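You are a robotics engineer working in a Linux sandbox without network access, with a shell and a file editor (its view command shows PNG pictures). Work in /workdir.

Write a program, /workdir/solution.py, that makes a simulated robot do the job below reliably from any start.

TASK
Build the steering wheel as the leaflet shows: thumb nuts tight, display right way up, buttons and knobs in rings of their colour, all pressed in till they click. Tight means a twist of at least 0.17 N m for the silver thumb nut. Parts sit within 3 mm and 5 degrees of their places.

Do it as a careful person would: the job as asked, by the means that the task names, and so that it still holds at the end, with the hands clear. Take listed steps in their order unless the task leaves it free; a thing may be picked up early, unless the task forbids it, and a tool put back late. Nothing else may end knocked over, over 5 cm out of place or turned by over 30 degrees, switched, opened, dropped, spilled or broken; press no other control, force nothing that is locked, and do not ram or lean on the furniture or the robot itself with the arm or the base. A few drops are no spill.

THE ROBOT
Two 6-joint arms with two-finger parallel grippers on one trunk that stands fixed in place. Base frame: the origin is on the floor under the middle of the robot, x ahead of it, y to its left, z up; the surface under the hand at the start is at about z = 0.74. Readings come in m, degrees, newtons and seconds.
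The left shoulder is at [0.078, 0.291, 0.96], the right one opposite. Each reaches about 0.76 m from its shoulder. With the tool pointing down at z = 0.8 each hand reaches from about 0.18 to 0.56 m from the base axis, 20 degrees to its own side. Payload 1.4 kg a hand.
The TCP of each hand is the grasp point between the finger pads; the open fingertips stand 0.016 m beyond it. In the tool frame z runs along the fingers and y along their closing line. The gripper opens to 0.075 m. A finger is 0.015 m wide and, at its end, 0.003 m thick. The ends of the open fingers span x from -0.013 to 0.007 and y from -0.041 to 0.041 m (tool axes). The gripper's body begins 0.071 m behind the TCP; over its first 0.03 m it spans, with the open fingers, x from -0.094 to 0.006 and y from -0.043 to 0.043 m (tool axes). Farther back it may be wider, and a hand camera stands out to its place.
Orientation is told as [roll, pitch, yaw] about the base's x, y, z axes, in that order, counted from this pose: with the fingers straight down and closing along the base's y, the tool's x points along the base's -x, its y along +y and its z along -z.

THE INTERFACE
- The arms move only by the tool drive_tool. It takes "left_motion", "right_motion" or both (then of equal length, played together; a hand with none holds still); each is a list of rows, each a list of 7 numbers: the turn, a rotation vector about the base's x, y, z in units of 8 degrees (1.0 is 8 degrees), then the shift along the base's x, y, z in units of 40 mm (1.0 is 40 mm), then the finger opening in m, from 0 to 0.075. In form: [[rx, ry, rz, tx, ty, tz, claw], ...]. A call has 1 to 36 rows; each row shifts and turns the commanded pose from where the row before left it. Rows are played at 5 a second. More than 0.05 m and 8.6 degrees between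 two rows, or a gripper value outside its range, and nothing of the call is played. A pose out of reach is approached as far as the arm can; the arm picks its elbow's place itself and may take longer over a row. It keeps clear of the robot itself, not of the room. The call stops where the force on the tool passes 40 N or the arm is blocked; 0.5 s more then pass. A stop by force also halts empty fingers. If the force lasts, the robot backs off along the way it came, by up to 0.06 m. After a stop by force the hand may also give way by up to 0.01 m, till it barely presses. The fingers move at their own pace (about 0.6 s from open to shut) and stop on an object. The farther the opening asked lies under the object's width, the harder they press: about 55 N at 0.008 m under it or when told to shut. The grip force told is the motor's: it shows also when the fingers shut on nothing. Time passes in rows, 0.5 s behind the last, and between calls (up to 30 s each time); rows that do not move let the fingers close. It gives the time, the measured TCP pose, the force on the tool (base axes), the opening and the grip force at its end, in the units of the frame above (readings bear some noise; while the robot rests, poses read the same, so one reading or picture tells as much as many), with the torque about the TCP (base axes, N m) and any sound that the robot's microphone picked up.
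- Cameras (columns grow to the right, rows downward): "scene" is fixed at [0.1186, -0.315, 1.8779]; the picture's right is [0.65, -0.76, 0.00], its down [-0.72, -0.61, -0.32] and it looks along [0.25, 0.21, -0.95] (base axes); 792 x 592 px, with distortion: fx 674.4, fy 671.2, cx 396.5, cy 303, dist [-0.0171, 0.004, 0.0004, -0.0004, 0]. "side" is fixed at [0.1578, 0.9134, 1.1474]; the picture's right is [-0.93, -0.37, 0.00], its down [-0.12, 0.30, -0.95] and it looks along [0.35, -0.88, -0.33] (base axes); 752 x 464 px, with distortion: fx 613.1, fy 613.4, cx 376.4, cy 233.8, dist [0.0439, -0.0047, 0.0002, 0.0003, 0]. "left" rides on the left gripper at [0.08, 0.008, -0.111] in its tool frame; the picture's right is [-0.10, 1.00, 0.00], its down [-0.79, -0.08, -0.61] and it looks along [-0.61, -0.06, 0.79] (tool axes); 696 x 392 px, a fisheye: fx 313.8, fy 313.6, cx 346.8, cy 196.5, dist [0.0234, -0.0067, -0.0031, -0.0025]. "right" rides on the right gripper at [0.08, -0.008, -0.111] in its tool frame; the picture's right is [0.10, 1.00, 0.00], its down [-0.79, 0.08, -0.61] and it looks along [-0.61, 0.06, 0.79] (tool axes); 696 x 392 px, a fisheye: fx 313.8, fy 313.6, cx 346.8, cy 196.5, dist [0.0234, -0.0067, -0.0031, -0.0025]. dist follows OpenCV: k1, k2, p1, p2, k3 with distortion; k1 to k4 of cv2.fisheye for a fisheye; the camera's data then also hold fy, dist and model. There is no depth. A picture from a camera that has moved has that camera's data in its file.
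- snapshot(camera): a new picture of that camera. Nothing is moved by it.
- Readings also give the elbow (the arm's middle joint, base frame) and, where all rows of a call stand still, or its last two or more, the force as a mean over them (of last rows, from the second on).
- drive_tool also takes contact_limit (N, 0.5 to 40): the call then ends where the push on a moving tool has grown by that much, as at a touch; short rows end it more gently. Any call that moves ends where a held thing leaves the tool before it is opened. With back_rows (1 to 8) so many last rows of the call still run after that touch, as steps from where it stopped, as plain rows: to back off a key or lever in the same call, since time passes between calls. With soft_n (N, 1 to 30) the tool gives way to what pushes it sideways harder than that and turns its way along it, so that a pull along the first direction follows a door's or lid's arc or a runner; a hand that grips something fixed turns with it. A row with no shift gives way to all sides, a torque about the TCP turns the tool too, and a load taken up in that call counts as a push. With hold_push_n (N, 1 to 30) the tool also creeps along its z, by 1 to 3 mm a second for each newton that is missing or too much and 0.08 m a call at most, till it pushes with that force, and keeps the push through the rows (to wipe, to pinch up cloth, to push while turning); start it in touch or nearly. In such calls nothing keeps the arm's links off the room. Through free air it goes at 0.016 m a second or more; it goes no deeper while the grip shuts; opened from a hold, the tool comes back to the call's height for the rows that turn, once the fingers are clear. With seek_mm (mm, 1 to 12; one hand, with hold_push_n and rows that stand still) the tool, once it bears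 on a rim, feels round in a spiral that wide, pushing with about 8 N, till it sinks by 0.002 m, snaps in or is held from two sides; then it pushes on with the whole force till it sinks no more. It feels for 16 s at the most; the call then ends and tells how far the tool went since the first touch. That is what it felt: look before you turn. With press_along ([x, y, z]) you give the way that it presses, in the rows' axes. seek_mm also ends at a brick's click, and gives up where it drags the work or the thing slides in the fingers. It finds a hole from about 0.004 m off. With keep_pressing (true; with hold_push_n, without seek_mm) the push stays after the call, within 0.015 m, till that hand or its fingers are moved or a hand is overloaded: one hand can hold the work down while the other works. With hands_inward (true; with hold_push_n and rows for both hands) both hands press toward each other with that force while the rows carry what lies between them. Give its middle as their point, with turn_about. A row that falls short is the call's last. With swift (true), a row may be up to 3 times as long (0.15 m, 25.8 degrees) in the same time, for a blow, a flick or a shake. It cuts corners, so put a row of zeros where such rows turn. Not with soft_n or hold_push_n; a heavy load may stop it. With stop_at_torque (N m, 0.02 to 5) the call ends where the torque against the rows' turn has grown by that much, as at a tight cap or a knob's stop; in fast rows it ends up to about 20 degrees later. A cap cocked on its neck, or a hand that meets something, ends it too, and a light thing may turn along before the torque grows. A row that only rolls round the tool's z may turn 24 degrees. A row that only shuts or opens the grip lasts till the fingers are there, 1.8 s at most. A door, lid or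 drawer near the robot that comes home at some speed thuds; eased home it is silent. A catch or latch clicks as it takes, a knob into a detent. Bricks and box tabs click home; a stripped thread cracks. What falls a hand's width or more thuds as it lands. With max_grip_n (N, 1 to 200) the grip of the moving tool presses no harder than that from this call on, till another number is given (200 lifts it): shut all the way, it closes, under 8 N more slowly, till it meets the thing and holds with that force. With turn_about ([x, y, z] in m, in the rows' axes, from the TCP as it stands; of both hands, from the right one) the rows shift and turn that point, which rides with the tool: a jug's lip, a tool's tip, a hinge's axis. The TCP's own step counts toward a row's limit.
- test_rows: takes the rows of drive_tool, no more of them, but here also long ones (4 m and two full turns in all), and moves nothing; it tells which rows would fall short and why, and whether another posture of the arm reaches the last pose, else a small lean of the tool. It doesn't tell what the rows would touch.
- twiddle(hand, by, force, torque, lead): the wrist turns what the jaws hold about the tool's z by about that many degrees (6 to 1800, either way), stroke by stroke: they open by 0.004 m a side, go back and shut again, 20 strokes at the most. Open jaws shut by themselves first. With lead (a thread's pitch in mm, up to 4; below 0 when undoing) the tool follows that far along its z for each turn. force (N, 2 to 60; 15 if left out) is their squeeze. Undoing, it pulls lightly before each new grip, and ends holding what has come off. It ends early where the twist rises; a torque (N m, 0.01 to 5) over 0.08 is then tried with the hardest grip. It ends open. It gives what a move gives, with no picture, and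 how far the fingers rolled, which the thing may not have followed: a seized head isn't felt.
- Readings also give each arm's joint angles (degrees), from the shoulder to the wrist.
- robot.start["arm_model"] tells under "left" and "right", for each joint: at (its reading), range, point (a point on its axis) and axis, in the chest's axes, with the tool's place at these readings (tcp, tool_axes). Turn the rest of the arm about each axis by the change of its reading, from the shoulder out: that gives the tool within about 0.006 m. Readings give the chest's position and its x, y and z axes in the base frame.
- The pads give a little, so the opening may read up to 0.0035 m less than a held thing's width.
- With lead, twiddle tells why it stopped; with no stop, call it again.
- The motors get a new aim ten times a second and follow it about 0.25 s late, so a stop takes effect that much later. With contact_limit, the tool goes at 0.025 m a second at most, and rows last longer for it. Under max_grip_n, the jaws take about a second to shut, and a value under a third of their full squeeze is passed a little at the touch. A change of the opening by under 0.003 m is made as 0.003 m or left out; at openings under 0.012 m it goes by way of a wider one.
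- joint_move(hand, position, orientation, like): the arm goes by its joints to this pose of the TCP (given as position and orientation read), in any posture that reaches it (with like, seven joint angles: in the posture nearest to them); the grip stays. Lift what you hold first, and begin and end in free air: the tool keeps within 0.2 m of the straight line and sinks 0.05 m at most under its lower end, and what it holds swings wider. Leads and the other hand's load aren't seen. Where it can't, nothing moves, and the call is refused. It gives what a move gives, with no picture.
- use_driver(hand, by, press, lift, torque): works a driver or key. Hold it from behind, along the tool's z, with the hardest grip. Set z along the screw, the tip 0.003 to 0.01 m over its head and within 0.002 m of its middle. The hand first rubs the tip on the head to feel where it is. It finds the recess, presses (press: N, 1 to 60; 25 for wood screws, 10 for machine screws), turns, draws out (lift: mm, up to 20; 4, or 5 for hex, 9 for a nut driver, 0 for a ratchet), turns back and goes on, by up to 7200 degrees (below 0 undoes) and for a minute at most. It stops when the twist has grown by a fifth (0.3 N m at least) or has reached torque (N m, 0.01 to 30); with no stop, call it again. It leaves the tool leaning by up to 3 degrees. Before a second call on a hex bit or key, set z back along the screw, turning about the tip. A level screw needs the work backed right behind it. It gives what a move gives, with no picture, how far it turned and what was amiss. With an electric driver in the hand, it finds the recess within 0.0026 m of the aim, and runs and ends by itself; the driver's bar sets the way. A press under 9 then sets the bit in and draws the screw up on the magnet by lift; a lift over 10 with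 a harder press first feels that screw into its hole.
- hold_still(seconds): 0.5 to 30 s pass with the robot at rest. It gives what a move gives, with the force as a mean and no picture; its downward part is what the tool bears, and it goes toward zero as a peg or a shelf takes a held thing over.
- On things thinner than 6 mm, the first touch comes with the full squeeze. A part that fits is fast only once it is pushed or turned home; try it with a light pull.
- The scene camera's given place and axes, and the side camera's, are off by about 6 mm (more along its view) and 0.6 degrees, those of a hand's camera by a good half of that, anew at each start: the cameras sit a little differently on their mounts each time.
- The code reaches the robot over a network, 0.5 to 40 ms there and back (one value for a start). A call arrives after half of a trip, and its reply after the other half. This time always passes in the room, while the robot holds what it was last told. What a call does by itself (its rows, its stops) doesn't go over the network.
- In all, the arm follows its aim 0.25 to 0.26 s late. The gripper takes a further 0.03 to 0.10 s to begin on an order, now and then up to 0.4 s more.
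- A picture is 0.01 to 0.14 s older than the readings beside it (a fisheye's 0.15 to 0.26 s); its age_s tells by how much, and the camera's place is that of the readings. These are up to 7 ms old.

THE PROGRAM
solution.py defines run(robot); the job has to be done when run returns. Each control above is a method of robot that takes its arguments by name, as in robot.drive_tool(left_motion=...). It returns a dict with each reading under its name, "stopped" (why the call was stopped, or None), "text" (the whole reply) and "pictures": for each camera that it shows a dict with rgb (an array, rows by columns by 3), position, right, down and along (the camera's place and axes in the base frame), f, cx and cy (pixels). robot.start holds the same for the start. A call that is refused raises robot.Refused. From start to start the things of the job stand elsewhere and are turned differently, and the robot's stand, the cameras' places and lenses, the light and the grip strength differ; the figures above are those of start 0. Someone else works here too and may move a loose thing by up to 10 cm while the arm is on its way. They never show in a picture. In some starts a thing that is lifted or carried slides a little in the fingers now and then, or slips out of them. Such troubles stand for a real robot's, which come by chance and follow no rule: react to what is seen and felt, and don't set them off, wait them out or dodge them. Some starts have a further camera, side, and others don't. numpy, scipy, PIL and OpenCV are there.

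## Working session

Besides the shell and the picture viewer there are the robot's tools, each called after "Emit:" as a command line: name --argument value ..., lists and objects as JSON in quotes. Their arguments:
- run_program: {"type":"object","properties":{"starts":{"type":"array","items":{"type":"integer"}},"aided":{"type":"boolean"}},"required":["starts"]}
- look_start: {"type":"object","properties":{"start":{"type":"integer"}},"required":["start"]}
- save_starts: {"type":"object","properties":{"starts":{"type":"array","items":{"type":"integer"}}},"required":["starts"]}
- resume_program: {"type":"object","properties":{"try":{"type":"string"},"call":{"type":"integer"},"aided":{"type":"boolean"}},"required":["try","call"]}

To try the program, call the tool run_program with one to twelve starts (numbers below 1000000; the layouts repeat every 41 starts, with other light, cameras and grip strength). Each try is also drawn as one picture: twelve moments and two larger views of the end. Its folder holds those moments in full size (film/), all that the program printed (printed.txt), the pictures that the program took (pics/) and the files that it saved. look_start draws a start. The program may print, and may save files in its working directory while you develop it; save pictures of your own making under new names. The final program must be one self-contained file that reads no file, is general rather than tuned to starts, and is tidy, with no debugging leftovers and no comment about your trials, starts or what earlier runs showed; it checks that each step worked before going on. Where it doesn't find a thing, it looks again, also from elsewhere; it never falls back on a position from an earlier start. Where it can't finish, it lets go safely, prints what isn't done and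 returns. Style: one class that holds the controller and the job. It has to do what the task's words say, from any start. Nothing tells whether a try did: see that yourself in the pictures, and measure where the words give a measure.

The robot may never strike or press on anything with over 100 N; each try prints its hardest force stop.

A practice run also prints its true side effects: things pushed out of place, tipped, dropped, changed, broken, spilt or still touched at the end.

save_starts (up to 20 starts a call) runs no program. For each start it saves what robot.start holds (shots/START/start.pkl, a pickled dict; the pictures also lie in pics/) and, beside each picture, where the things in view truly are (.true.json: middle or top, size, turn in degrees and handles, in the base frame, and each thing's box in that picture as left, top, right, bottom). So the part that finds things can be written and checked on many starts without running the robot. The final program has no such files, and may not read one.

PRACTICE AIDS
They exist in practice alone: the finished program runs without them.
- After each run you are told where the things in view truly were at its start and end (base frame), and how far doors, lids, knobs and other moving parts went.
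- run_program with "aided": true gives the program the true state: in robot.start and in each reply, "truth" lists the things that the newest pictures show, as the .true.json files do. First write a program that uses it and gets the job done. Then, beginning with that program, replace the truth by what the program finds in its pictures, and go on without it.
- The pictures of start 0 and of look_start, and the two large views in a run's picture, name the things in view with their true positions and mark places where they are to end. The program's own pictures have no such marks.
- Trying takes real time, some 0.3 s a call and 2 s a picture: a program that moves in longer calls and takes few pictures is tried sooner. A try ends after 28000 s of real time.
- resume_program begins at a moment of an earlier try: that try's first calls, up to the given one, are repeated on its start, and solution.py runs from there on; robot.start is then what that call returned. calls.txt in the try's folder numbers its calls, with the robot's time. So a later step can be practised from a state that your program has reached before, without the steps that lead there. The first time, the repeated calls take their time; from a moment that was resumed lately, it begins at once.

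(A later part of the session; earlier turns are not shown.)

```bash
cd /workdir && cat src/p4_arm.py src/p5_parts.py
```

```text
# ---------------------------------------------------------------- the arms

TOOL_DOWN = np.diag([-1.0, 1.0, -1.0, 1.0])
UPPER_ARM, FOREARM, FOREARM_BEND = 0.264, math.hypot(0.245, 0.06), math.atan2(0.06, 0.245)
LINKS = ((shift(), "z"), (shift(0.02), "y"), (shift(z=UPPER_ARM), "y"), (shift(0.245, 0, 0.06), "y"), (shift(0.074), "z"), (shift(), "x"))
WRIST_TO_TOOL = pose((0.1663, 0, -0.044), [[0, 0, 1], [0, 1, 0], [-1, 0, 0]])
LOWEST_ANGLES = np.radians([-100, -80, -70, -84, -80, -114])
HIGHEST_ANGLES = np.radians([100, 110, 62, 84, 80, 114])
PAD = np.array([0.0, 0.0, 9 * MM])
FINGER_TIPS = np.array([(x, y, 17) for x in (7.5, -7) for y in (3, -3)]) * MM
WIDE_OPEN, SPARE = 0.075, 0.013


def side_of(hand):
    return 1.0 if hand == "left" else -1.0


def other(hand):
    return HANDS[hand == "left"]


def shoulder_of(hand):
    return np.array([0.06, 0.3 * side_of(hand), 0.96])


def tool_pose(position, yaw, pitch, roll=0.0):
    """A tool that points down; with a positive pitch its fingers lean away from its camera, and roll tilts their closing line."""
    return pose(position) @ spin("z", yaw) @ spin("x", roll) @ spin("y", -pitch) @ TOOL_DOWN


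def arm_pose(hand, angles):
    """The tool's pose at these joint angles, and a point and the direction of each joint's axis."""
    T, axes = pose(shoulder_of(hand)), []
    for (link, axis), angle in zip(LINKS, np.degrees(angles).T):
        T = T @ link @ spin(axis, angle)
        axes.append((T[..., :3, 3], T[..., :3, "xyz".index(axis)]))
    return T @ WRIST_TO_TOOL, axes


def arm_angles(hand, poses):
    """The joint angles for one tool pose or many; beyond its reach the arm is stretched."""
    wrist = poses @ inverse(WRIST_TO_TOOL)
    x, y, z = np.moveaxis(wrist[..., :3, 3] - shoulder_of(hand), -1, 0)
    swing = np.arctan2(y, x)
    cos, sin = np.cos(swing)[..., None], np.sin(swing)[..., None]
    out = cos * wrist[..., 0, :3] + sin * wrist[..., 1, :3]
    across = cos * wrist[..., 1, :3] - sin * wrist[..., 0, :3]
    up = wrist[..., 2, :3]
    lean, dip = np.arcsin(np.clip(across[..., 0], -1, 1)), np.arctan2(-up[..., 0], out[..., 0])
    roll = np.arctan2(-across[..., 2], across[..., 1])
    far, high = np.hypot(x, y) - 0.02 - 0.074 * np.cos(dip), z + 0.074 * np.sin(dip)
    bend = np.arccos(np.clip((far ** 2 + high ** 2 - UPPER_ARM ** 2 - FOREARM ** 2) / (2 * UPPER_ARM * FOREARM), -1, 1))
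    lift = np.arctan2(far, high) - np.arctan2(FOREARM * np.sin(bend), UPPER_ARM + FOREARM * np.cos(bend))
    elbow = bend + FOREARM_BEND - math.pi / 2
    return np.stack([swing, lift, elbow, dip - lift - elbow, lean, roll], -1)


def joint_room(angles):
    """Degrees to the nearest limit of a joint."""
    return np.degrees(np.minimum(angles - LOWEST_ANGLES, HIGHEST_ANGLES - angles).min(-1))


def told_tool(reply, hand):
    matrix = Rotation.from_euler("xyz", reply[hand + "_orientation"], degrees=True).as_matrix()
    return pose(reply[hand + "_position"], matrix) @ TOOL_DOWN


def finger_edges(opening):
    """The outlines of the fingers as their own camera sees them."""
    outline = np.array([(7, 22.1, -48), (7, 18, -38), (7, 11.2, -22), (7, 6.7, -10), (7, 4.65, 3), (7, 2.8, 13), (7, 1.2, 14.7),
                        (4.5, 0, 15.5), (-5.8, 0, 13), (-17.4, 0.1, 0), (-36.1, 1.4, -20)]) * MM + (0, opening / 2, 0)
    return [{"kind": "mark", "points": points, "contrast": (-0.7, -0.7, 0), "spacing": 0.008}
            for points in (outline, outline[::-1] * (1, -1, 1))]


def gripper_solids(opening):
    finger = np.array([(7, 0, 16), (-4, 0, 16), (7, 2.5, 16), (-4, 2.5, 16), (7, 0, -62), (7, 28, -62), (-75, 0, -62), (-75, 26, -62)])
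    finger = finger + (0, opening / 2 / MM, 0)
    return [solid(finger), solid(finger * (1, -1, 1)), prism(rectangle(-94, 12, -70, 70), -90, -56)]


def link_solids(axes):
    """The upper arm, the forearm and the wrist, from the joints' axes."""
    joints = [axes[index][0] / MM for index in (1, 2, 3, 4)]
    return [solid(np.concatenate([ball(50, 0)[::3] / MM + end for end in ends])) for ends in zip(joints, joints[1:])]


def gripper_points(opening):
    """Points on the fingers, and points on the gripper's body, its camera and the wrist."""
    half = opening / 2 / MM
    sections = ((17, -7, 3), (8, -11, 4), (0, -17, 5), (-10, -26, 7), (-22, -38, 11), (-38, -58, 18), (-55, -90, 28))
    fingers = [(x, side * (half + y), z) for z, back, thick in sections for side in (1, -1)
               for x, y in ((7.5, 0), (7.5, thick), ((7 + back) / 2, thick), (back, 0), (back, thick / 2))]
    body = [(x, y, z) for x in (-94, -40, 12) for y in (-45, -15, 15, 45) for z in (-62, -88)] + [(-94, 0, -105), (-115, 0, -165)]
    body += [(x, y, z) for x, y in circle(-44, 0, 32, 8) for z in (-115, -155, -200)]
    body += [(x, y, z) for x in (70, 103) for y in (-22, 0, 22) for z in (-104, -137)] + [(15, 0, -120), (45, 0, -120)]
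    return np.array(fingers) * MM, np.array(body) * MM


def opening_for(poses, widths, spare=SPARE):
    """How far to open for these holds; less at a slant, where the lower finger needs the room."""
    return np.minimum(widths + spare * (1 - 0.8 * abs(poses[..., 2, 1])), WIDE_OPEN)


def touching(leans):
    """These leans of the tool, shifted so that its shut fingers touch the origin from above."""
    tips = carry(leans, FINGER_TIPS)
    weights = np.exp(-tips[..., 2:] / MM)
    return pose(-(tips * weights).sum(1) / weights.sum(1)) @ leans


def box_around(points, yaw=0.0, faces=()):
    """The planes of an eight-sided column up to the top of these points, cut by further faces."""
    angles = np.radians(yaw + 45 * np.arange(8))
    normals = np.array([*np.stack([np.cos(angles), np.sin(angles), np.zeros(8)], 1), UP, *faces])
    return {"planes": np.column_stack([normals, -(points @ normals.T).max(0)]), "middle": points.mean(0),
            "size": np.linalg.norm(points - points.mean(0), axis=1).max()}


def clearance(poses, points, boxes, enough=0.05):
    """For each of many poses, how far these points that ride on it stay off the boxes."""
    gaps = np.full(len(poses), enough)
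    extent = np.linalg.norm(points, axis=1).max()
    for box in boxes:
        near = np.linalg.norm(poses[:, :3, 3] - box["middle"], axis=1) < box["size"] + extent + enough
        planes = (box["planes"] @ poses[near]).astype(np.float32)
        heights = planes[..., :3] @ points.T.astype(np.float32) + planes[..., 3:]
        gaps[near] = np.minimum(gaps[near], heights.max(1).min(1))
    return gaps


def gap_to_spikes(poses, opening, spikes):
    """For each of many tool poses, how far the fingers' roots, the gripper's body and its camera stay off these points."""
    points, roots = carry(inverse(poses), spikes)[:, :, None] / MM, opening / 2 / MM + 18
    low, high = np.array([[(-60, -roots, -62), (5, roots, -42)], [(-94, -45, -88), (12, 45, -62)], [(-74, -30, -200), (-14, 30, -88)],
                          [(-14, -10, -128), (70, 10, -112)], [(70, -22, -137), (103, 22, -104)]]).swapaxes(0, 1)
    return np.maximum(low - points, points - high).max(3).min((1, 2)) * MM


def lowest(poses, points):
    return (poses[:, 2, :3] @ points.T).min(1) + poses[:, 2, 3]


ROBOT_BOXES = [box_around(at_height(rectangle(-0.2, 0.16, -0.45, 0.45), 0.862)), box_around(at_height(circle(0, 0, 0.06), 1.6))]
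ROBOT_BOXES += [box_around(at_height(circle(*shoulder_of(hand)[:2], 0.075), 1.03)) for hand in HANDS]


# ---------------------------------------------------------------- the things of the job
# The jig's frame has its origin on the table under the hub, x to the right and y away from the robot.
# A part's frame has its origin on the face that comes to rest, with z up.

TABLE = 0.74
STUDS = ((27, 10), (-27, 10), (0, -26))
STUD_TIP = 82
DARK = np.array([-0.7, -0.7, -0.7])
SILVER = ((0.8, 0.8, 1.2), (-7, 0, 7))
WOOD = (5, 0, -5)
RINGS = {"white": (-62, 36), "blue": (62, 36), "yellow": (-65, 72), "orange": (65, 72), "red": (-98, 62),
         "green": (98, 62), "purple": (-54, -36), "gold": (54, -36)}
KNOBS = ("purple", "gold")
BUTTONS = tuple(colour for colour in RINGS if colour not in KNOBS)
CLICKING = ("button", "knob", "display", "grip")
RING_CONTRAST = {"red": (2, 0, 0), "yellow": (0.9, 0.9, 0), "white": (0.5, 0.5, 0.5), "green": (0, 2, 0),
                 "orange": (1.4, 0, 0), "blue": (0, 0, 2), "purple": (1, 0, 1.5), "gold": (0.9, 0.9, 0)}
CAP_CONTRAST = {"red": (2, -2, 0), "yellow": (0.7, 0.7, -1.4), "white": SILVER, "green": (-2, 2, 0),
                "orange": (1.3, 0, -1.3), "blue": (-1, 0, 1), "purple": (0, -1.5, 1.5), "gold": (0.7, 0.7, -1.4)}
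ANY_TURN = tuple(range(0, 360, 15))


def holes(centres, radius, z, contrast=(-1, -1, -1)):
    return [mark(circle(x, y, radius), z, contrast, 0.005) for x, y in centres]


def box_outline(half_x, half_y, radius):
    return rounded(rectangle(radius - half_x, half_x - radius, radius - half_y, half_y - radius), radius)


def turned_body(profile, contrast):
    """A convex body of revolution from pairs of radius and height."""
    return solid(np.concatenate([at_height(circle(0, 0, radius), z) for radius, z in profile]), contrast, 0.005)


def lying(height, axis="y", tilt=0.0, odds=1.0):
    """A way to rest on a level top, and how readily it is believed."""
    return shift(z=height * MM) @ spin(axis, tilt), odds


def pinches(outline, yaws, most_slant):
    """Where two fingers can pinch a convex outline: middle, yaw, width, and the friction angle that it takes."""
    points, tangents = along_loop(at_height(outline, 0), 0.5)
    found = []
    for yaw in yaws:
        frame = spin("z", yaw)[:2, :2]
        flat, normals = points[:, :2] @ frame, np.cross(tangents, UP)[:, :2] @ frame
        middle = (flat[:, 0].min() + flat[:, 0].max()) / 2
        for along in middle + np.arange(-42, 43, 2.0):
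            covered = np.flatnonzero(abs(flat[:, 0] - along) < 5)
            if not flat[:, 0].min() + 7 < along < flat[:, 0].max() - 7:
                continue
            nearness = 0.03 * abs(flat[covered, 0] - along)
            first, second = covered[np.argmax(flat[covered, 1] - nearness)], covered[np.argmin(flat[covered, 1] + nearness)]
            line = unit(flat[first] - flat[second])
            slant = math.degrees(math.acos(np.clip(min(line @ normals[first], -line @ normals[second]), -1, 1)))
            width = flat[first, 1] - flat[second, 1]
            if slant <= most_slant and width < 65:
                found.append((frame @ (along, (flat[first, 1] + flat[second, 1]) / 2), yaw, width, slant))
    return found


def holds(places, lows, pitches=np.arange(-28, 57, 4)):
    """Tool poses for these pinches at all pitches, with the fingers' lowest point at each of the heights; the first is the best."""
    index, low, pitch = combinations(range(len(places)), lows, pitches)
    x, y, yaw, width, slant = np.array([(*middle, *more) for middle, *more in places])[index.astype(int)].T
    leans = tool_pose((0, 0, 0), yaw, pitch) @ pose(-PAD)
    return {"poses": shift(x * MM, y * MM, low * MM - lowest(leans, FINGER_TIPS)) @ leans, "widths": width * MM,
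            "fault": slant / 50 + np.hypot(x, y) / 400 + (pitch - 8) ** 2 / 4000 + (low != lows[0]), "lying": np.zeros(len(x), bool)}


def some(ways, chosen):
    return {key: column[chosen] for key, column in ways.items()}


def overhang(ways):
    """How far the fingertips of these holds reach under the part's lower face."""
    return np.maximum(abs(ways["poses"][:, 2, 1]) * ways["widths"] / 2 - lowest(ways["poses"], FINGER_TIPS), 0.0)


def one_way(T, width):
    return {"poses": T[None], "widths": np.array([width])}


def outline_holds(outline, low, yaws):
    """For each yaw, the pinches that take the least friction, near the middle and towards both ends."""
    best = {}
    for place in pinches(outline, yaws, 36):
        key = place[1], round(place[0][0] / 24)
        cost = place[3] + 0.1 * abs(place[0][0] - 24 * key[1])
        if key not in best or cost < best[key][0]:
            best[key] = cost, place
    return holds([place for _, place in best.values()], [low])


def round_holds(radius, height, low):
    """Ways to hold a round part that stands, and one that lies with its x downward; the steepest of these can seat it."""
    yaw, pitch = np.array([(0, pitch) for pitch in range(54, 111, 4)] + [(180, -pitch) for pitch in range(46, 103, 4)]).T
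    leans, steep = tool_pose((0, 0, 0), yaw, pitch), (0 < pitch) & (pitch < 78)
    tips, z = carry(leans, FINGER_TIPS), height / 2 * MM - carry(leans, [PAD])[:, 0, 2]
    z = np.where(steep, np.maximum(z, 1.2 * MM - tips[..., 2].min(1)), z)
    on_its_side = {"poses": shift((radius - 1.8) * MM - tips[..., 0].max(1), 0, z) @ leans, "widths": np.full(len(z), 2 * radius * MM),
                   "fault": 0.3 + steep * (pitch - 64) ** 2 / 4000, "lying": np.ones(len(z), bool)}
    return joined(holds([((0, 0), yaw, 2 * radius, 0) for yaw in ANY_TURN], [low]), on_its_side)


def long_holds(width):
    return holds([((x, 0), yaw, width, abs(x)) for x in (0, -12, 12) for yaw in (0, 180)], [2.5])


def leaning_holds(width, height, overlap=4.5):
    """Pinches from the foot of a block's near side to its far upper edge, for a hand that leans to reach far."""
    roll, yaw, pitch, skew = combinations(range(4, 23, 2), (0, 180), range(24, 57, 4), (0, 4, 8))
    cos, sin = np.cos(np.radians(roll)), np.sin(np.radians(roll))
    foot = np.minimum((height * cos - width * sin - overlap) / cos, 2.5)
    near, far = np.maximum(foot, 0) * sin - width / 2 * cos, width / 2 * cos + height * sin
    poses = spin("x", roll) @ shift(0, (near + far) / 2 * MM, (width / 2 * sin + foot * cos) * MM) @ touching(tool_pose((0, 0, 0), yaw, pitch))
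    return {"poses": spin("z", skew * np.sign(poses[:, 0, 2])) @ poses, "widths": (far - near + skew / 8) * MM,
            "fault": 0.2 + (roll / 25) ** 2 + (pitch - 8) ** 2 / 8000 + skew / 100, "lying": np.zeros(len(roll), bool)}


def joined(*tables):
    return {key: np.concatenate([ways[key] for ways in tables]) for key in tables[0]}


def skin_of(item):
    """Points all over a small part; a long one is taken without its pins."""
    if is_round(item):
        corners = corners_of(item["shape"])
        return np.linspace(corners, corners * (1, 1, 0) + item["core"], 4).reshape(-1, 3)
    corners = item["shape"][0]["points"]
    section = corners[ConvexHull(corners[:, 1:]).vertices] * (0, 1, 1)
    section = np.concatenate([section, along_loop(section, 3 * MM)[0]])
    return np.linspace(*(section + (sign * (corners[:, 0].max() - 3 * MM), 0, 0) for sign in (1, -1)), 45).reshape(-1, 3)


def rough_holds(item, T, floor):
    """Pinches on a part at T from any side and at a slant, as deep as the floor lets them go."""
    long, skin = not is_round(item), skin_of(item)
    yaw, pitch, roll, outward = combinations(range(0, 360, 6 if long else 12), (-32, -16, 0, 16, 30, 38, 44, 49), range(-40, 41, 4), range(1 + long))
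    poses = inverse(T) @ tool_pose(carry(T, item["core"]), yaw, pitch, roll) @ pose(-PAD)
    along, _, up = np.degrees(np.arcsin(np.minimum(abs(poses[:, :3, 1]), 1.0))).T
    poses[:, 0, 3] -= outward * np.sign(poses[:, 0, 2]) * np.maximum(skin[:, 0].max() - (10 + 0.5 * along) * MM, 0.0)
    slant = (along / 45) ** 2 + (up / item["slant"]) ** 2 if long else np.minimum(up, 90 - up) / 90
    fault = slant + (pitch - 8) ** 2 / 4000 + roll ** 2 / 1500 + 0.2 * outward
    fit = np.maximum(*(joint_room(arm_angles(hand, T @ poses @ shift(z=-0.02))) for hand in HANDS)) > -4
    if long:
        fit &= (along < (31 if floor > TABLE else 54)) & (up < item["slant"])
    best = np.flatnonzero(fit)[np.argsort(fault[fit])[:3000]]
    poses, fault, leans = poses[best], fault[best], T @ poses[best]
    x, y, z = np.moveaxis(carry(inverse(poses), skin).astype(np.float32), -1, 0)
    lifts = unit(leans[:, 2, :3] * (1, 0, 1))
    across = (unit(poses[:, :3, 1] * (not long, 1, 1)) @ skin.T).astype(np.float32)

    def reaches(values, rise):
        """The extremes of these values among the points that the fingers cover when they have risen by so much."""
        u, w = x - (rise * lifts[:, 0])[:, None], 17 * MM - z + (rise * lifts[:, 2])[:, None]
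        covered = (w > 0) & (u < 7.5 * MM) & (u > -7 * MM - 0.62 * w)
        return np.array([np.where(covered, sign * values, -1.0).max(1) for sign in (1, -1)])

    rise = 0.0
    for _ in range(2):
        sides = reaches(y, rise - 1 * MM)
        widths, middles = sides.sum(0), (sides[0] - sides[1]) / 2
        tips = lowest(leans @ shift(y=middles), FINGER_TIPS) - abs(leans[:, 2, 1]) * opening_for(leans, widths) / 2
        rise = np.maximum(floor - 0.5 * MM - tips, 0.0) / np.linalg.norm(leans[:, 2, :3:2], axis=1)
    missed = [(np.array([across.max(1), -across.min(1)]) - reaches(across, rise + margin * MM)).max(0) / MM for margin in (3.5, 6.5)]
    ways = {"poses": poses @ pose(rise[:, None] * lifts) @ shift(y=middles), "widths": widths, "fault": fault + 0.15 * np.minimum(missed[1], 4)}
    return some(ways, (widths < WIDE_OPEN - 0.007) & (missed[0] < 1.5))


def thing(name, shape, paint, around, rests, turns=(0,), **more):
    """A thing's edges, its colours, points just off it, its ways to rest and the turns that leave it the same."""
    return {"name": name, "shape": shape, "paint": paint, "halo": around, "turns": turns,
            "rests": [T for T, _ in rests], "odds": [odds for _, odds in rests], "proud": 0.0, "lay": [0], **more}


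def jig():
    base, hub, label = rectangle(-139.8, 139.8, -85.1, 39.5), circle(0, 0, 37, 48), rectangle(-30.3, 30.3, -82.9, -69.4)
    shape = [wall(base, 0, 7, (-2.2, 0, 1.2)), mark(label, 7, (1.6, 0.4, -0.6)), mark(hub, 40, SILVER),
             prism(base, 0, 6.8), prism(circle(0, 0, 36.5), 34, 39.8), prism(circle(0, 0, 27), 7, 34)]
    shape += [prism(circle(x, -52.4, 6), 7, 58, ((1.5, 1, 0), (-5, 0, 6))) for x in (-105.4, 105.4)]
    shape += [prism(circle(x, y, 3, 8), 40, STUD_TIP) for x, y in STUDS]
    shape += [prism(circle(x, y, 6.5, 8), 7, 10) for x in (-128, 128) for y in (-74, 28)]
    paint = [patch(base, 7, "grey", 1, 4, [circle(0, 0, 50), label]), patch(hub, 40, "white", 0.6)]
    spikes = np.array([(x, y, STUD_TIP) for x, y in STUDS] + [(x, -52.4, 58) for x in (-105.4, 105.4)]) * MM
    return thing("jig", shape, paint, halo(base, 3, (6, 12, 20)), [lying(0)], top=(base, 7, "grey"), spikes=spikes)


def board(name, half_x, half_y, height, radius, centres, sockets, covered=()):
    """A wooden board with holes that parts stand in."""
    outline = rectangle(-half_x, half_x, -half_y, half_y)
    shape = [prism(outline, 0, height, WOOD, 0.02)] + holes(centres, radius, height)
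    return thing(name, shape, [patch(outline, height, "wood", 1, 3, covered)], halo(outline, height / 2, (7, 13, 22)),
                 [lying(0)], top=(outline, height, "wood"),
                 sockets=[(kind, shift(x * MM, y * MM, height * MM) @ spin("z", yaw)) for kind, x, y, yaw in sockets])


def rack():
    centres = [(x, 0) for x in range(-120, 121, 48)]
    return board("rack", 140, 20, 18, 6.3, centres, [("button", x, y, 0) for x, y in centres])


def tray():
    centres = [(-95, 20), (-95, -20), (-37, 20), (-37, -20), (35, 32), (85, 32), (30, -32), (90, -32)]
    sockets = [("grip", -95, 0, 90), ("grip", -37, 0, 90), ("display", 60, 32, 0), ("knob", 30, -32, 0), ("knob", 90, -32, 0)]
    return board("tray", 120, 60, 12, 3.8, centres, sockets, [rectangle(15, 105, 5, 60)])


def leaflet():
    sheet, rest = rectangle(-210, 210, 0, 297), lying(3, "x", 60)
    panels = [rectangle(112, 190, 18, 68), rectangle(20, 85, 28, 68), rectangle(-185, -125, 212, 232), rectangle(125, 178, 216, 238)]
    bench, _, _ = patch(rectangle(-210, 210, -30, 0), 1, "bench")
    paint = [patch(panel, 0, "dark") for panel in panels] + [patch(sheet, 0, "paper", 2, 4, panels)]
    return thing("leaflet", [prism(sheet, -4, 0, SILVER, 0.02)], paint + [(carry(inverse(rest[0]), bench), "bench", 2)],
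                 halo(panels[0], 0, 12), [rest], ground="paper")


def paddle_bar():
    outline = mirrored([(8.8, -37.7), (14.3, -35.3), (34.1, -18.6), (39.2, -15.1), (46.6, -12.8), (76, -10), (78.3, -32.8),
                        (80.9, -34.9), (95.3, -30.4), (97.8, -22.8), (97.9, 24.8), (95.4, 32.7), (81.7, 37), (78.4, 36.3),
                        (76.5, 16.5), (37.4, 22)])
    pieces = (rectangle(-98, -77, -34, 36), rectangle(77, 98, -34, 36), rectangle(-77, 77, -11, 19),
              np.array([(-38, -11), (-10, -37), (10, -37), (38, -11)]))
    shape = [wall(outline, 0, 4, (-0.9, 0, 0.9), 0.012)] + holes(STUDS, 3.45, 4, (1.2, 0, -1.2))
    lobes = [((x, y), yaw, 20, 0) for x in (-87.5, 87.5) for y in (-23, 27) for yaw in (90, -90)]
    return thing("paddle bar", shape + [prism(piece, 0.5, 3.9) for piece in pieces], [patch(outline, 4, "blue")],
                 halo(outline, 2, (4, 8)), [lying(22), lying(0, odds=0.8)], kind="plate", depth=(STUD_TIP - 40) * MM, seat=shift(z=40 * MM),
                 holds=holds(lobes, [-5, 0.7]), lay=[], blocks=rectangle(-60, 60, -40, 40))


def wheel_plate():
    outline = mirrored([(39.4, -61.8), (74.8, -62), (88.6, -63.2), (100.5, -65.7), (110.5, -67.4), (119.8, -63.4), (128, -56.7),
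                        (130.3, -44.9), (130.9, -9.3), (130.2, 28.2), (128.1, 52.1), (121.5, 66.7), (112.2, 80.4),
                        (97.2, 85.7), (78.8, 89.1), (39.4, 89.7)])
    shape, paint = [wall(outline, 0, 4, DARK), prism(outline * 0.98, 0.5, 3.9)], [patch(outline, 4, "black", 1, 4)]
    for colour, (x, y) in RINGS.items():
        outer, inner = (14.5, 10.9) if colour in KNOBS else (11.25, 7.4)
        contrast = np.array(RING_CONTRAST[colour])
        shape += [mark(circle(x, y, outer, 32), 4, contrast), mark(circle(x, y, inner, 32), 4, -contrast)]
        paint.append((at_height(circle(x, y, (outer + inner) / 2, 10), 4) * MM, colour, 0.06))
    rims = [((x, -8), yaw, 29.5, 0) for x in (-115, 115) for yaw in (90, -90)]
    return thing("wheel plate", shape, paint, halo(outline, 2, (5, 10, 18)), [lying(22), lying(0, odds=0.8)], top=(outline, 4, "black"),
                 kind="plate", depth=(STUD_TIP - 58) * MM, seat=shift(z=58 * MM), holds=holds(rims, [-5, 0.7]), lay=[], blocks=rectangle(-60, 60, -40, 40))


def triangle(name, colour, height, seat, low):
    outline = rounded(STUDS, 9.25, 24)
    if colour == "white":
        shape = [mark(outline, height, SILVER, 0.008), prism(outline, 0, height)]
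    else:
        shape = [prism(outline, 0, height, (1.2, -1.2, 0), 0.008)]
    yaws = [side + offset for side in (0, 53.1, 126.9, 180, 233.1, 306.9) for offset in (-24, -12, 0, 12, 24)]
    return thing(name, shape + holes(STUDS, 3.35, height), [patch(outline, height, colour, 1, 2, [circle(*stud, 3) for stud in STUDS])],
                 halo(outline, height * 0.7, 6), [lying(0)], top=(outline, height, colour), kind="plate",
                 depth=(STUD_TIP - seat) * MM, seat=shift(z=seat * MM), holds=outline_holds(outline, low, yaws))


def thumb_nut(number):
    outline = circle(0, 0, 11, 24)
    shape = [mark(outline, 12.5, SILVER, 0.005), prism(outline, 0, 12.5)] + holes([(0, 0)], 3.1, 12.5)
    paint = [patch(outline, 12.5, "white", 1, 1.5, [circle(0, 0, 3.5)]), patch(circle(0, 0, 1.6), 12.2, "dark", 0.4, 0)]
    return thing(f"thumb nut {number + 1}", shape, paint, halo(outline, 8, 7), [lying(0), lying(11, "y", 90, 0.75)], ANY_TURN,
                 kind="nut", depth=11 * MM, proud=6 * MM, seat=shift(*np.r_[STUDS[number], 70] * MM), holds=round_holds(11, 12.5, 2.5),
                 core=6.3 * MM * UP, lay=[0, 1])


def button(colour):
    shape = [turned_body([(9, 0), (9, 9.3), (6, 13.1)], CAP_CONTRAST[colour]),
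             turned_body([(4.7, -12.1), (5.55, -11), (5.55, 0)], (-1, -1, 0))]
    return thing(colour + " button", shape, [(ball(6, 6.5), colour, 1), (ball(3.3, -7.5), "dark", 0.5)], ball(17, 6.5),
                 [lying(9, "y", 90), lying(8.6, "y", 73), lying(12.1, odds=0.85), lying(13.1, "y", 180, 0.8)], ANY_TURN,
                 kind="button", depth=12 * MM, proud=1 * MM, seat=shift(*np.r_[RINGS[colour], 62] * MM), holds=round_holds(9, 9.3, 2),
                 core=4.7 * MM * UP)


def knob(colour):
    shape = [turned_body([(11.1, 0), (11.1, 11.3), (8.6, 14)], CAP_CONTRAST[colour]), prism(circle(0, 0, 4, 8), -8, 0)]
    paint = [patch(circle(0, 0, 11), 7, colour)]
    return thing(colour + " knob", shape, paint, ball(20, 7), [lying(8), lying(11.1, "y", 90, 0.75), lying(8.4, "y", 49, 0.75), lying(14, "y", 180, 0.75)], ANY_TURN,
                 kind="knob", depth=8 * MM, proud=1 * MM, seat=shift(*np.r_[RINGS[colour], 62] * MM), holds=round_holds(11, 11.3, 2.5),
                 core=5.7 * MM * UP, lay=[0, 1])


def display():
    outline, screen = box_outline(41, 21.5, 3), rectangle(-35.3, 35.3, -16.3, 10.9)
    shape = [prism(outline, 0, 15.5, (-0.7, -0.7, 0), 0.025), mark(screen, 15.5, (0, 1, 0), 0.006)]
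    paint = [patch(screen, 15.5, "screen"), patch(outline, 15.5, "dark", 1, 1.2, [screen])]
    return thing("display", shape + [prism(circle(x, 0, 3, 8), -8, 0) for x in (-25, 25)], paint, halo(outline, 10, 5),
                 [lying(8), lying(7.3, "x", 23, 0.85), lying(7.3, "x", -23, 0.85)],
                 kind="display", depth=8 * MM, proud=1.5 * MM, seat=shift(0, 62 * MM, 62 * MM),
                 holds=joined(long_holds(44), leaning_holds(44, 16)), core=8 * MM * UP, slant=23)


def grip(side):
    corner = 5.7 * unit(np.array([(1, 0, 0), (0, 1, 0), (0, 0, 1), (1, 1, 1), *itertools.permutations((0.87, 0.5, 0))]))
    body = np.concatenate([(corner + (40.7, 8.3, 3.5)) * signs for signs in itertools.product((1, -1), repeat=3)]) + 9.2 * UP
    shape = [solid(body, ((-3.2, 0, 2.5), (1.2, 1.2, 1.2)), 0.008)] + [prism(circle(x, 0, 2.8, 8), -8, 0) for x in (-20, 20)]
    outline = box_outline(46, 14, 3)
    return thing(side + " grip", shape, [patch(outline, 9.2, "rubber", 1, 3)], halo(outline, 8, 7),
                 [lying(8), lying(7.6, "x", 42, 0.9), lying(14, "x", 90, 0.85), lying(18.4, "x", 180, 0.7)], (0, 180),
                 kind="grip", depth=8 * MM, proud=1.5 * MM, seat=shift(-116 * MM * side_of(side), -10 * MM, 62 * MM) @ spin("z", 90),
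                 holds=long_holds(28), core=9.2 * MM * UP, slant=70, lay=[0, 2])


def make_fixtures():
    return [jig(), rack(), tray(), leaflet()]


def make_parts():
    """The parts in the leaflet's order, each with its seat on the jig and the ways to hold it."""
    plates = [paddle_bar(), triangle("spacer", "white", 14, 44, 3), wheel_plate(), triangle("clamp plate", "red", 8, 62, 1.2)]
    return (plates + [thumb_nut(number) for number in range(3)] + [button(colour) for colour in BUTTONS]
            + [knob(colour) for colour in KNOBS] + [display()] + [grip(side) for side in HANDS])


def corners_of(shape):
    return np.concatenate([feature["points"] for feature in shape])


def middle_of(item):
    return item["paint"][0][0].mean(0)


def is_round(item):
    return item["turns"] is ANY_TURN


def lies(item, T):
    """Whether a round part is on its side."""
    return is_round(item) & (abs(T[..., 2, 2]) < 0.75)


def alike(item, A, B):
    """Whether two poses of a thing are much the same."""
    agreement = (A[:3, :3] * (B @ spin("z", item["turns"]))[:, :3, :3]).sum(2)
    return (np.linalg.norm(carry(A, middle_of(item)) - carry(B, middle_of(item))) < 0.018
            and ((agreement[:, 0] > 0.8) & (agreement[:, 2] > 0.975)).any())


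def squared(item, T, width):
    """A part's pose T in the tool's frame once the fingers have shut to this width; None if that fits none of its holds."""
    ways = item["holds"]
    misfit = abs(ways["widths"] - 1 * MM - width)
    if misfit.min() > 2 * MM:
        return None
    if is_round(item):
        T = T @ spin("z", heading(T[1, :2]) - 90)
        T = T @ spin("z", 180 * (T[2, 0] < 0))
    lines = ways["poses"][:, :3, 1] @ T[:3, :3].T
    apart = np.linalg.norm(carry(T @ ways["poses"], [PAD])[:, 0] - PAD, axis=1)
    best = np.argmin(np.arccos(np.clip(lines[:, 1], -1, 1)) + 10 * apart + 0.25 * (misfit / MM) ** 2)
    axis = np.cross(lines[best], (0, 1, 0))
    T = pose(PAD, turn(unit(axis) * math.atan2(np.linalg.norm(axis), lines[best, 1]))) @ pose(-PAD) @ T
    return shift(y=-(T @ ways["poses"][best])[1, 3]) @ T


def boxes_of(shape, T):
    """Boxes around the solids of a shape."""
    yaw, faces = heading(T[:3, 1]), [T[:3, 2]] * int(0.1 < T[2, 2] < 0.99)
    return [box_around(carry(T, feature["points"]), yaw, faces) for feature in shape if feature["kind"] == "solid"]
```

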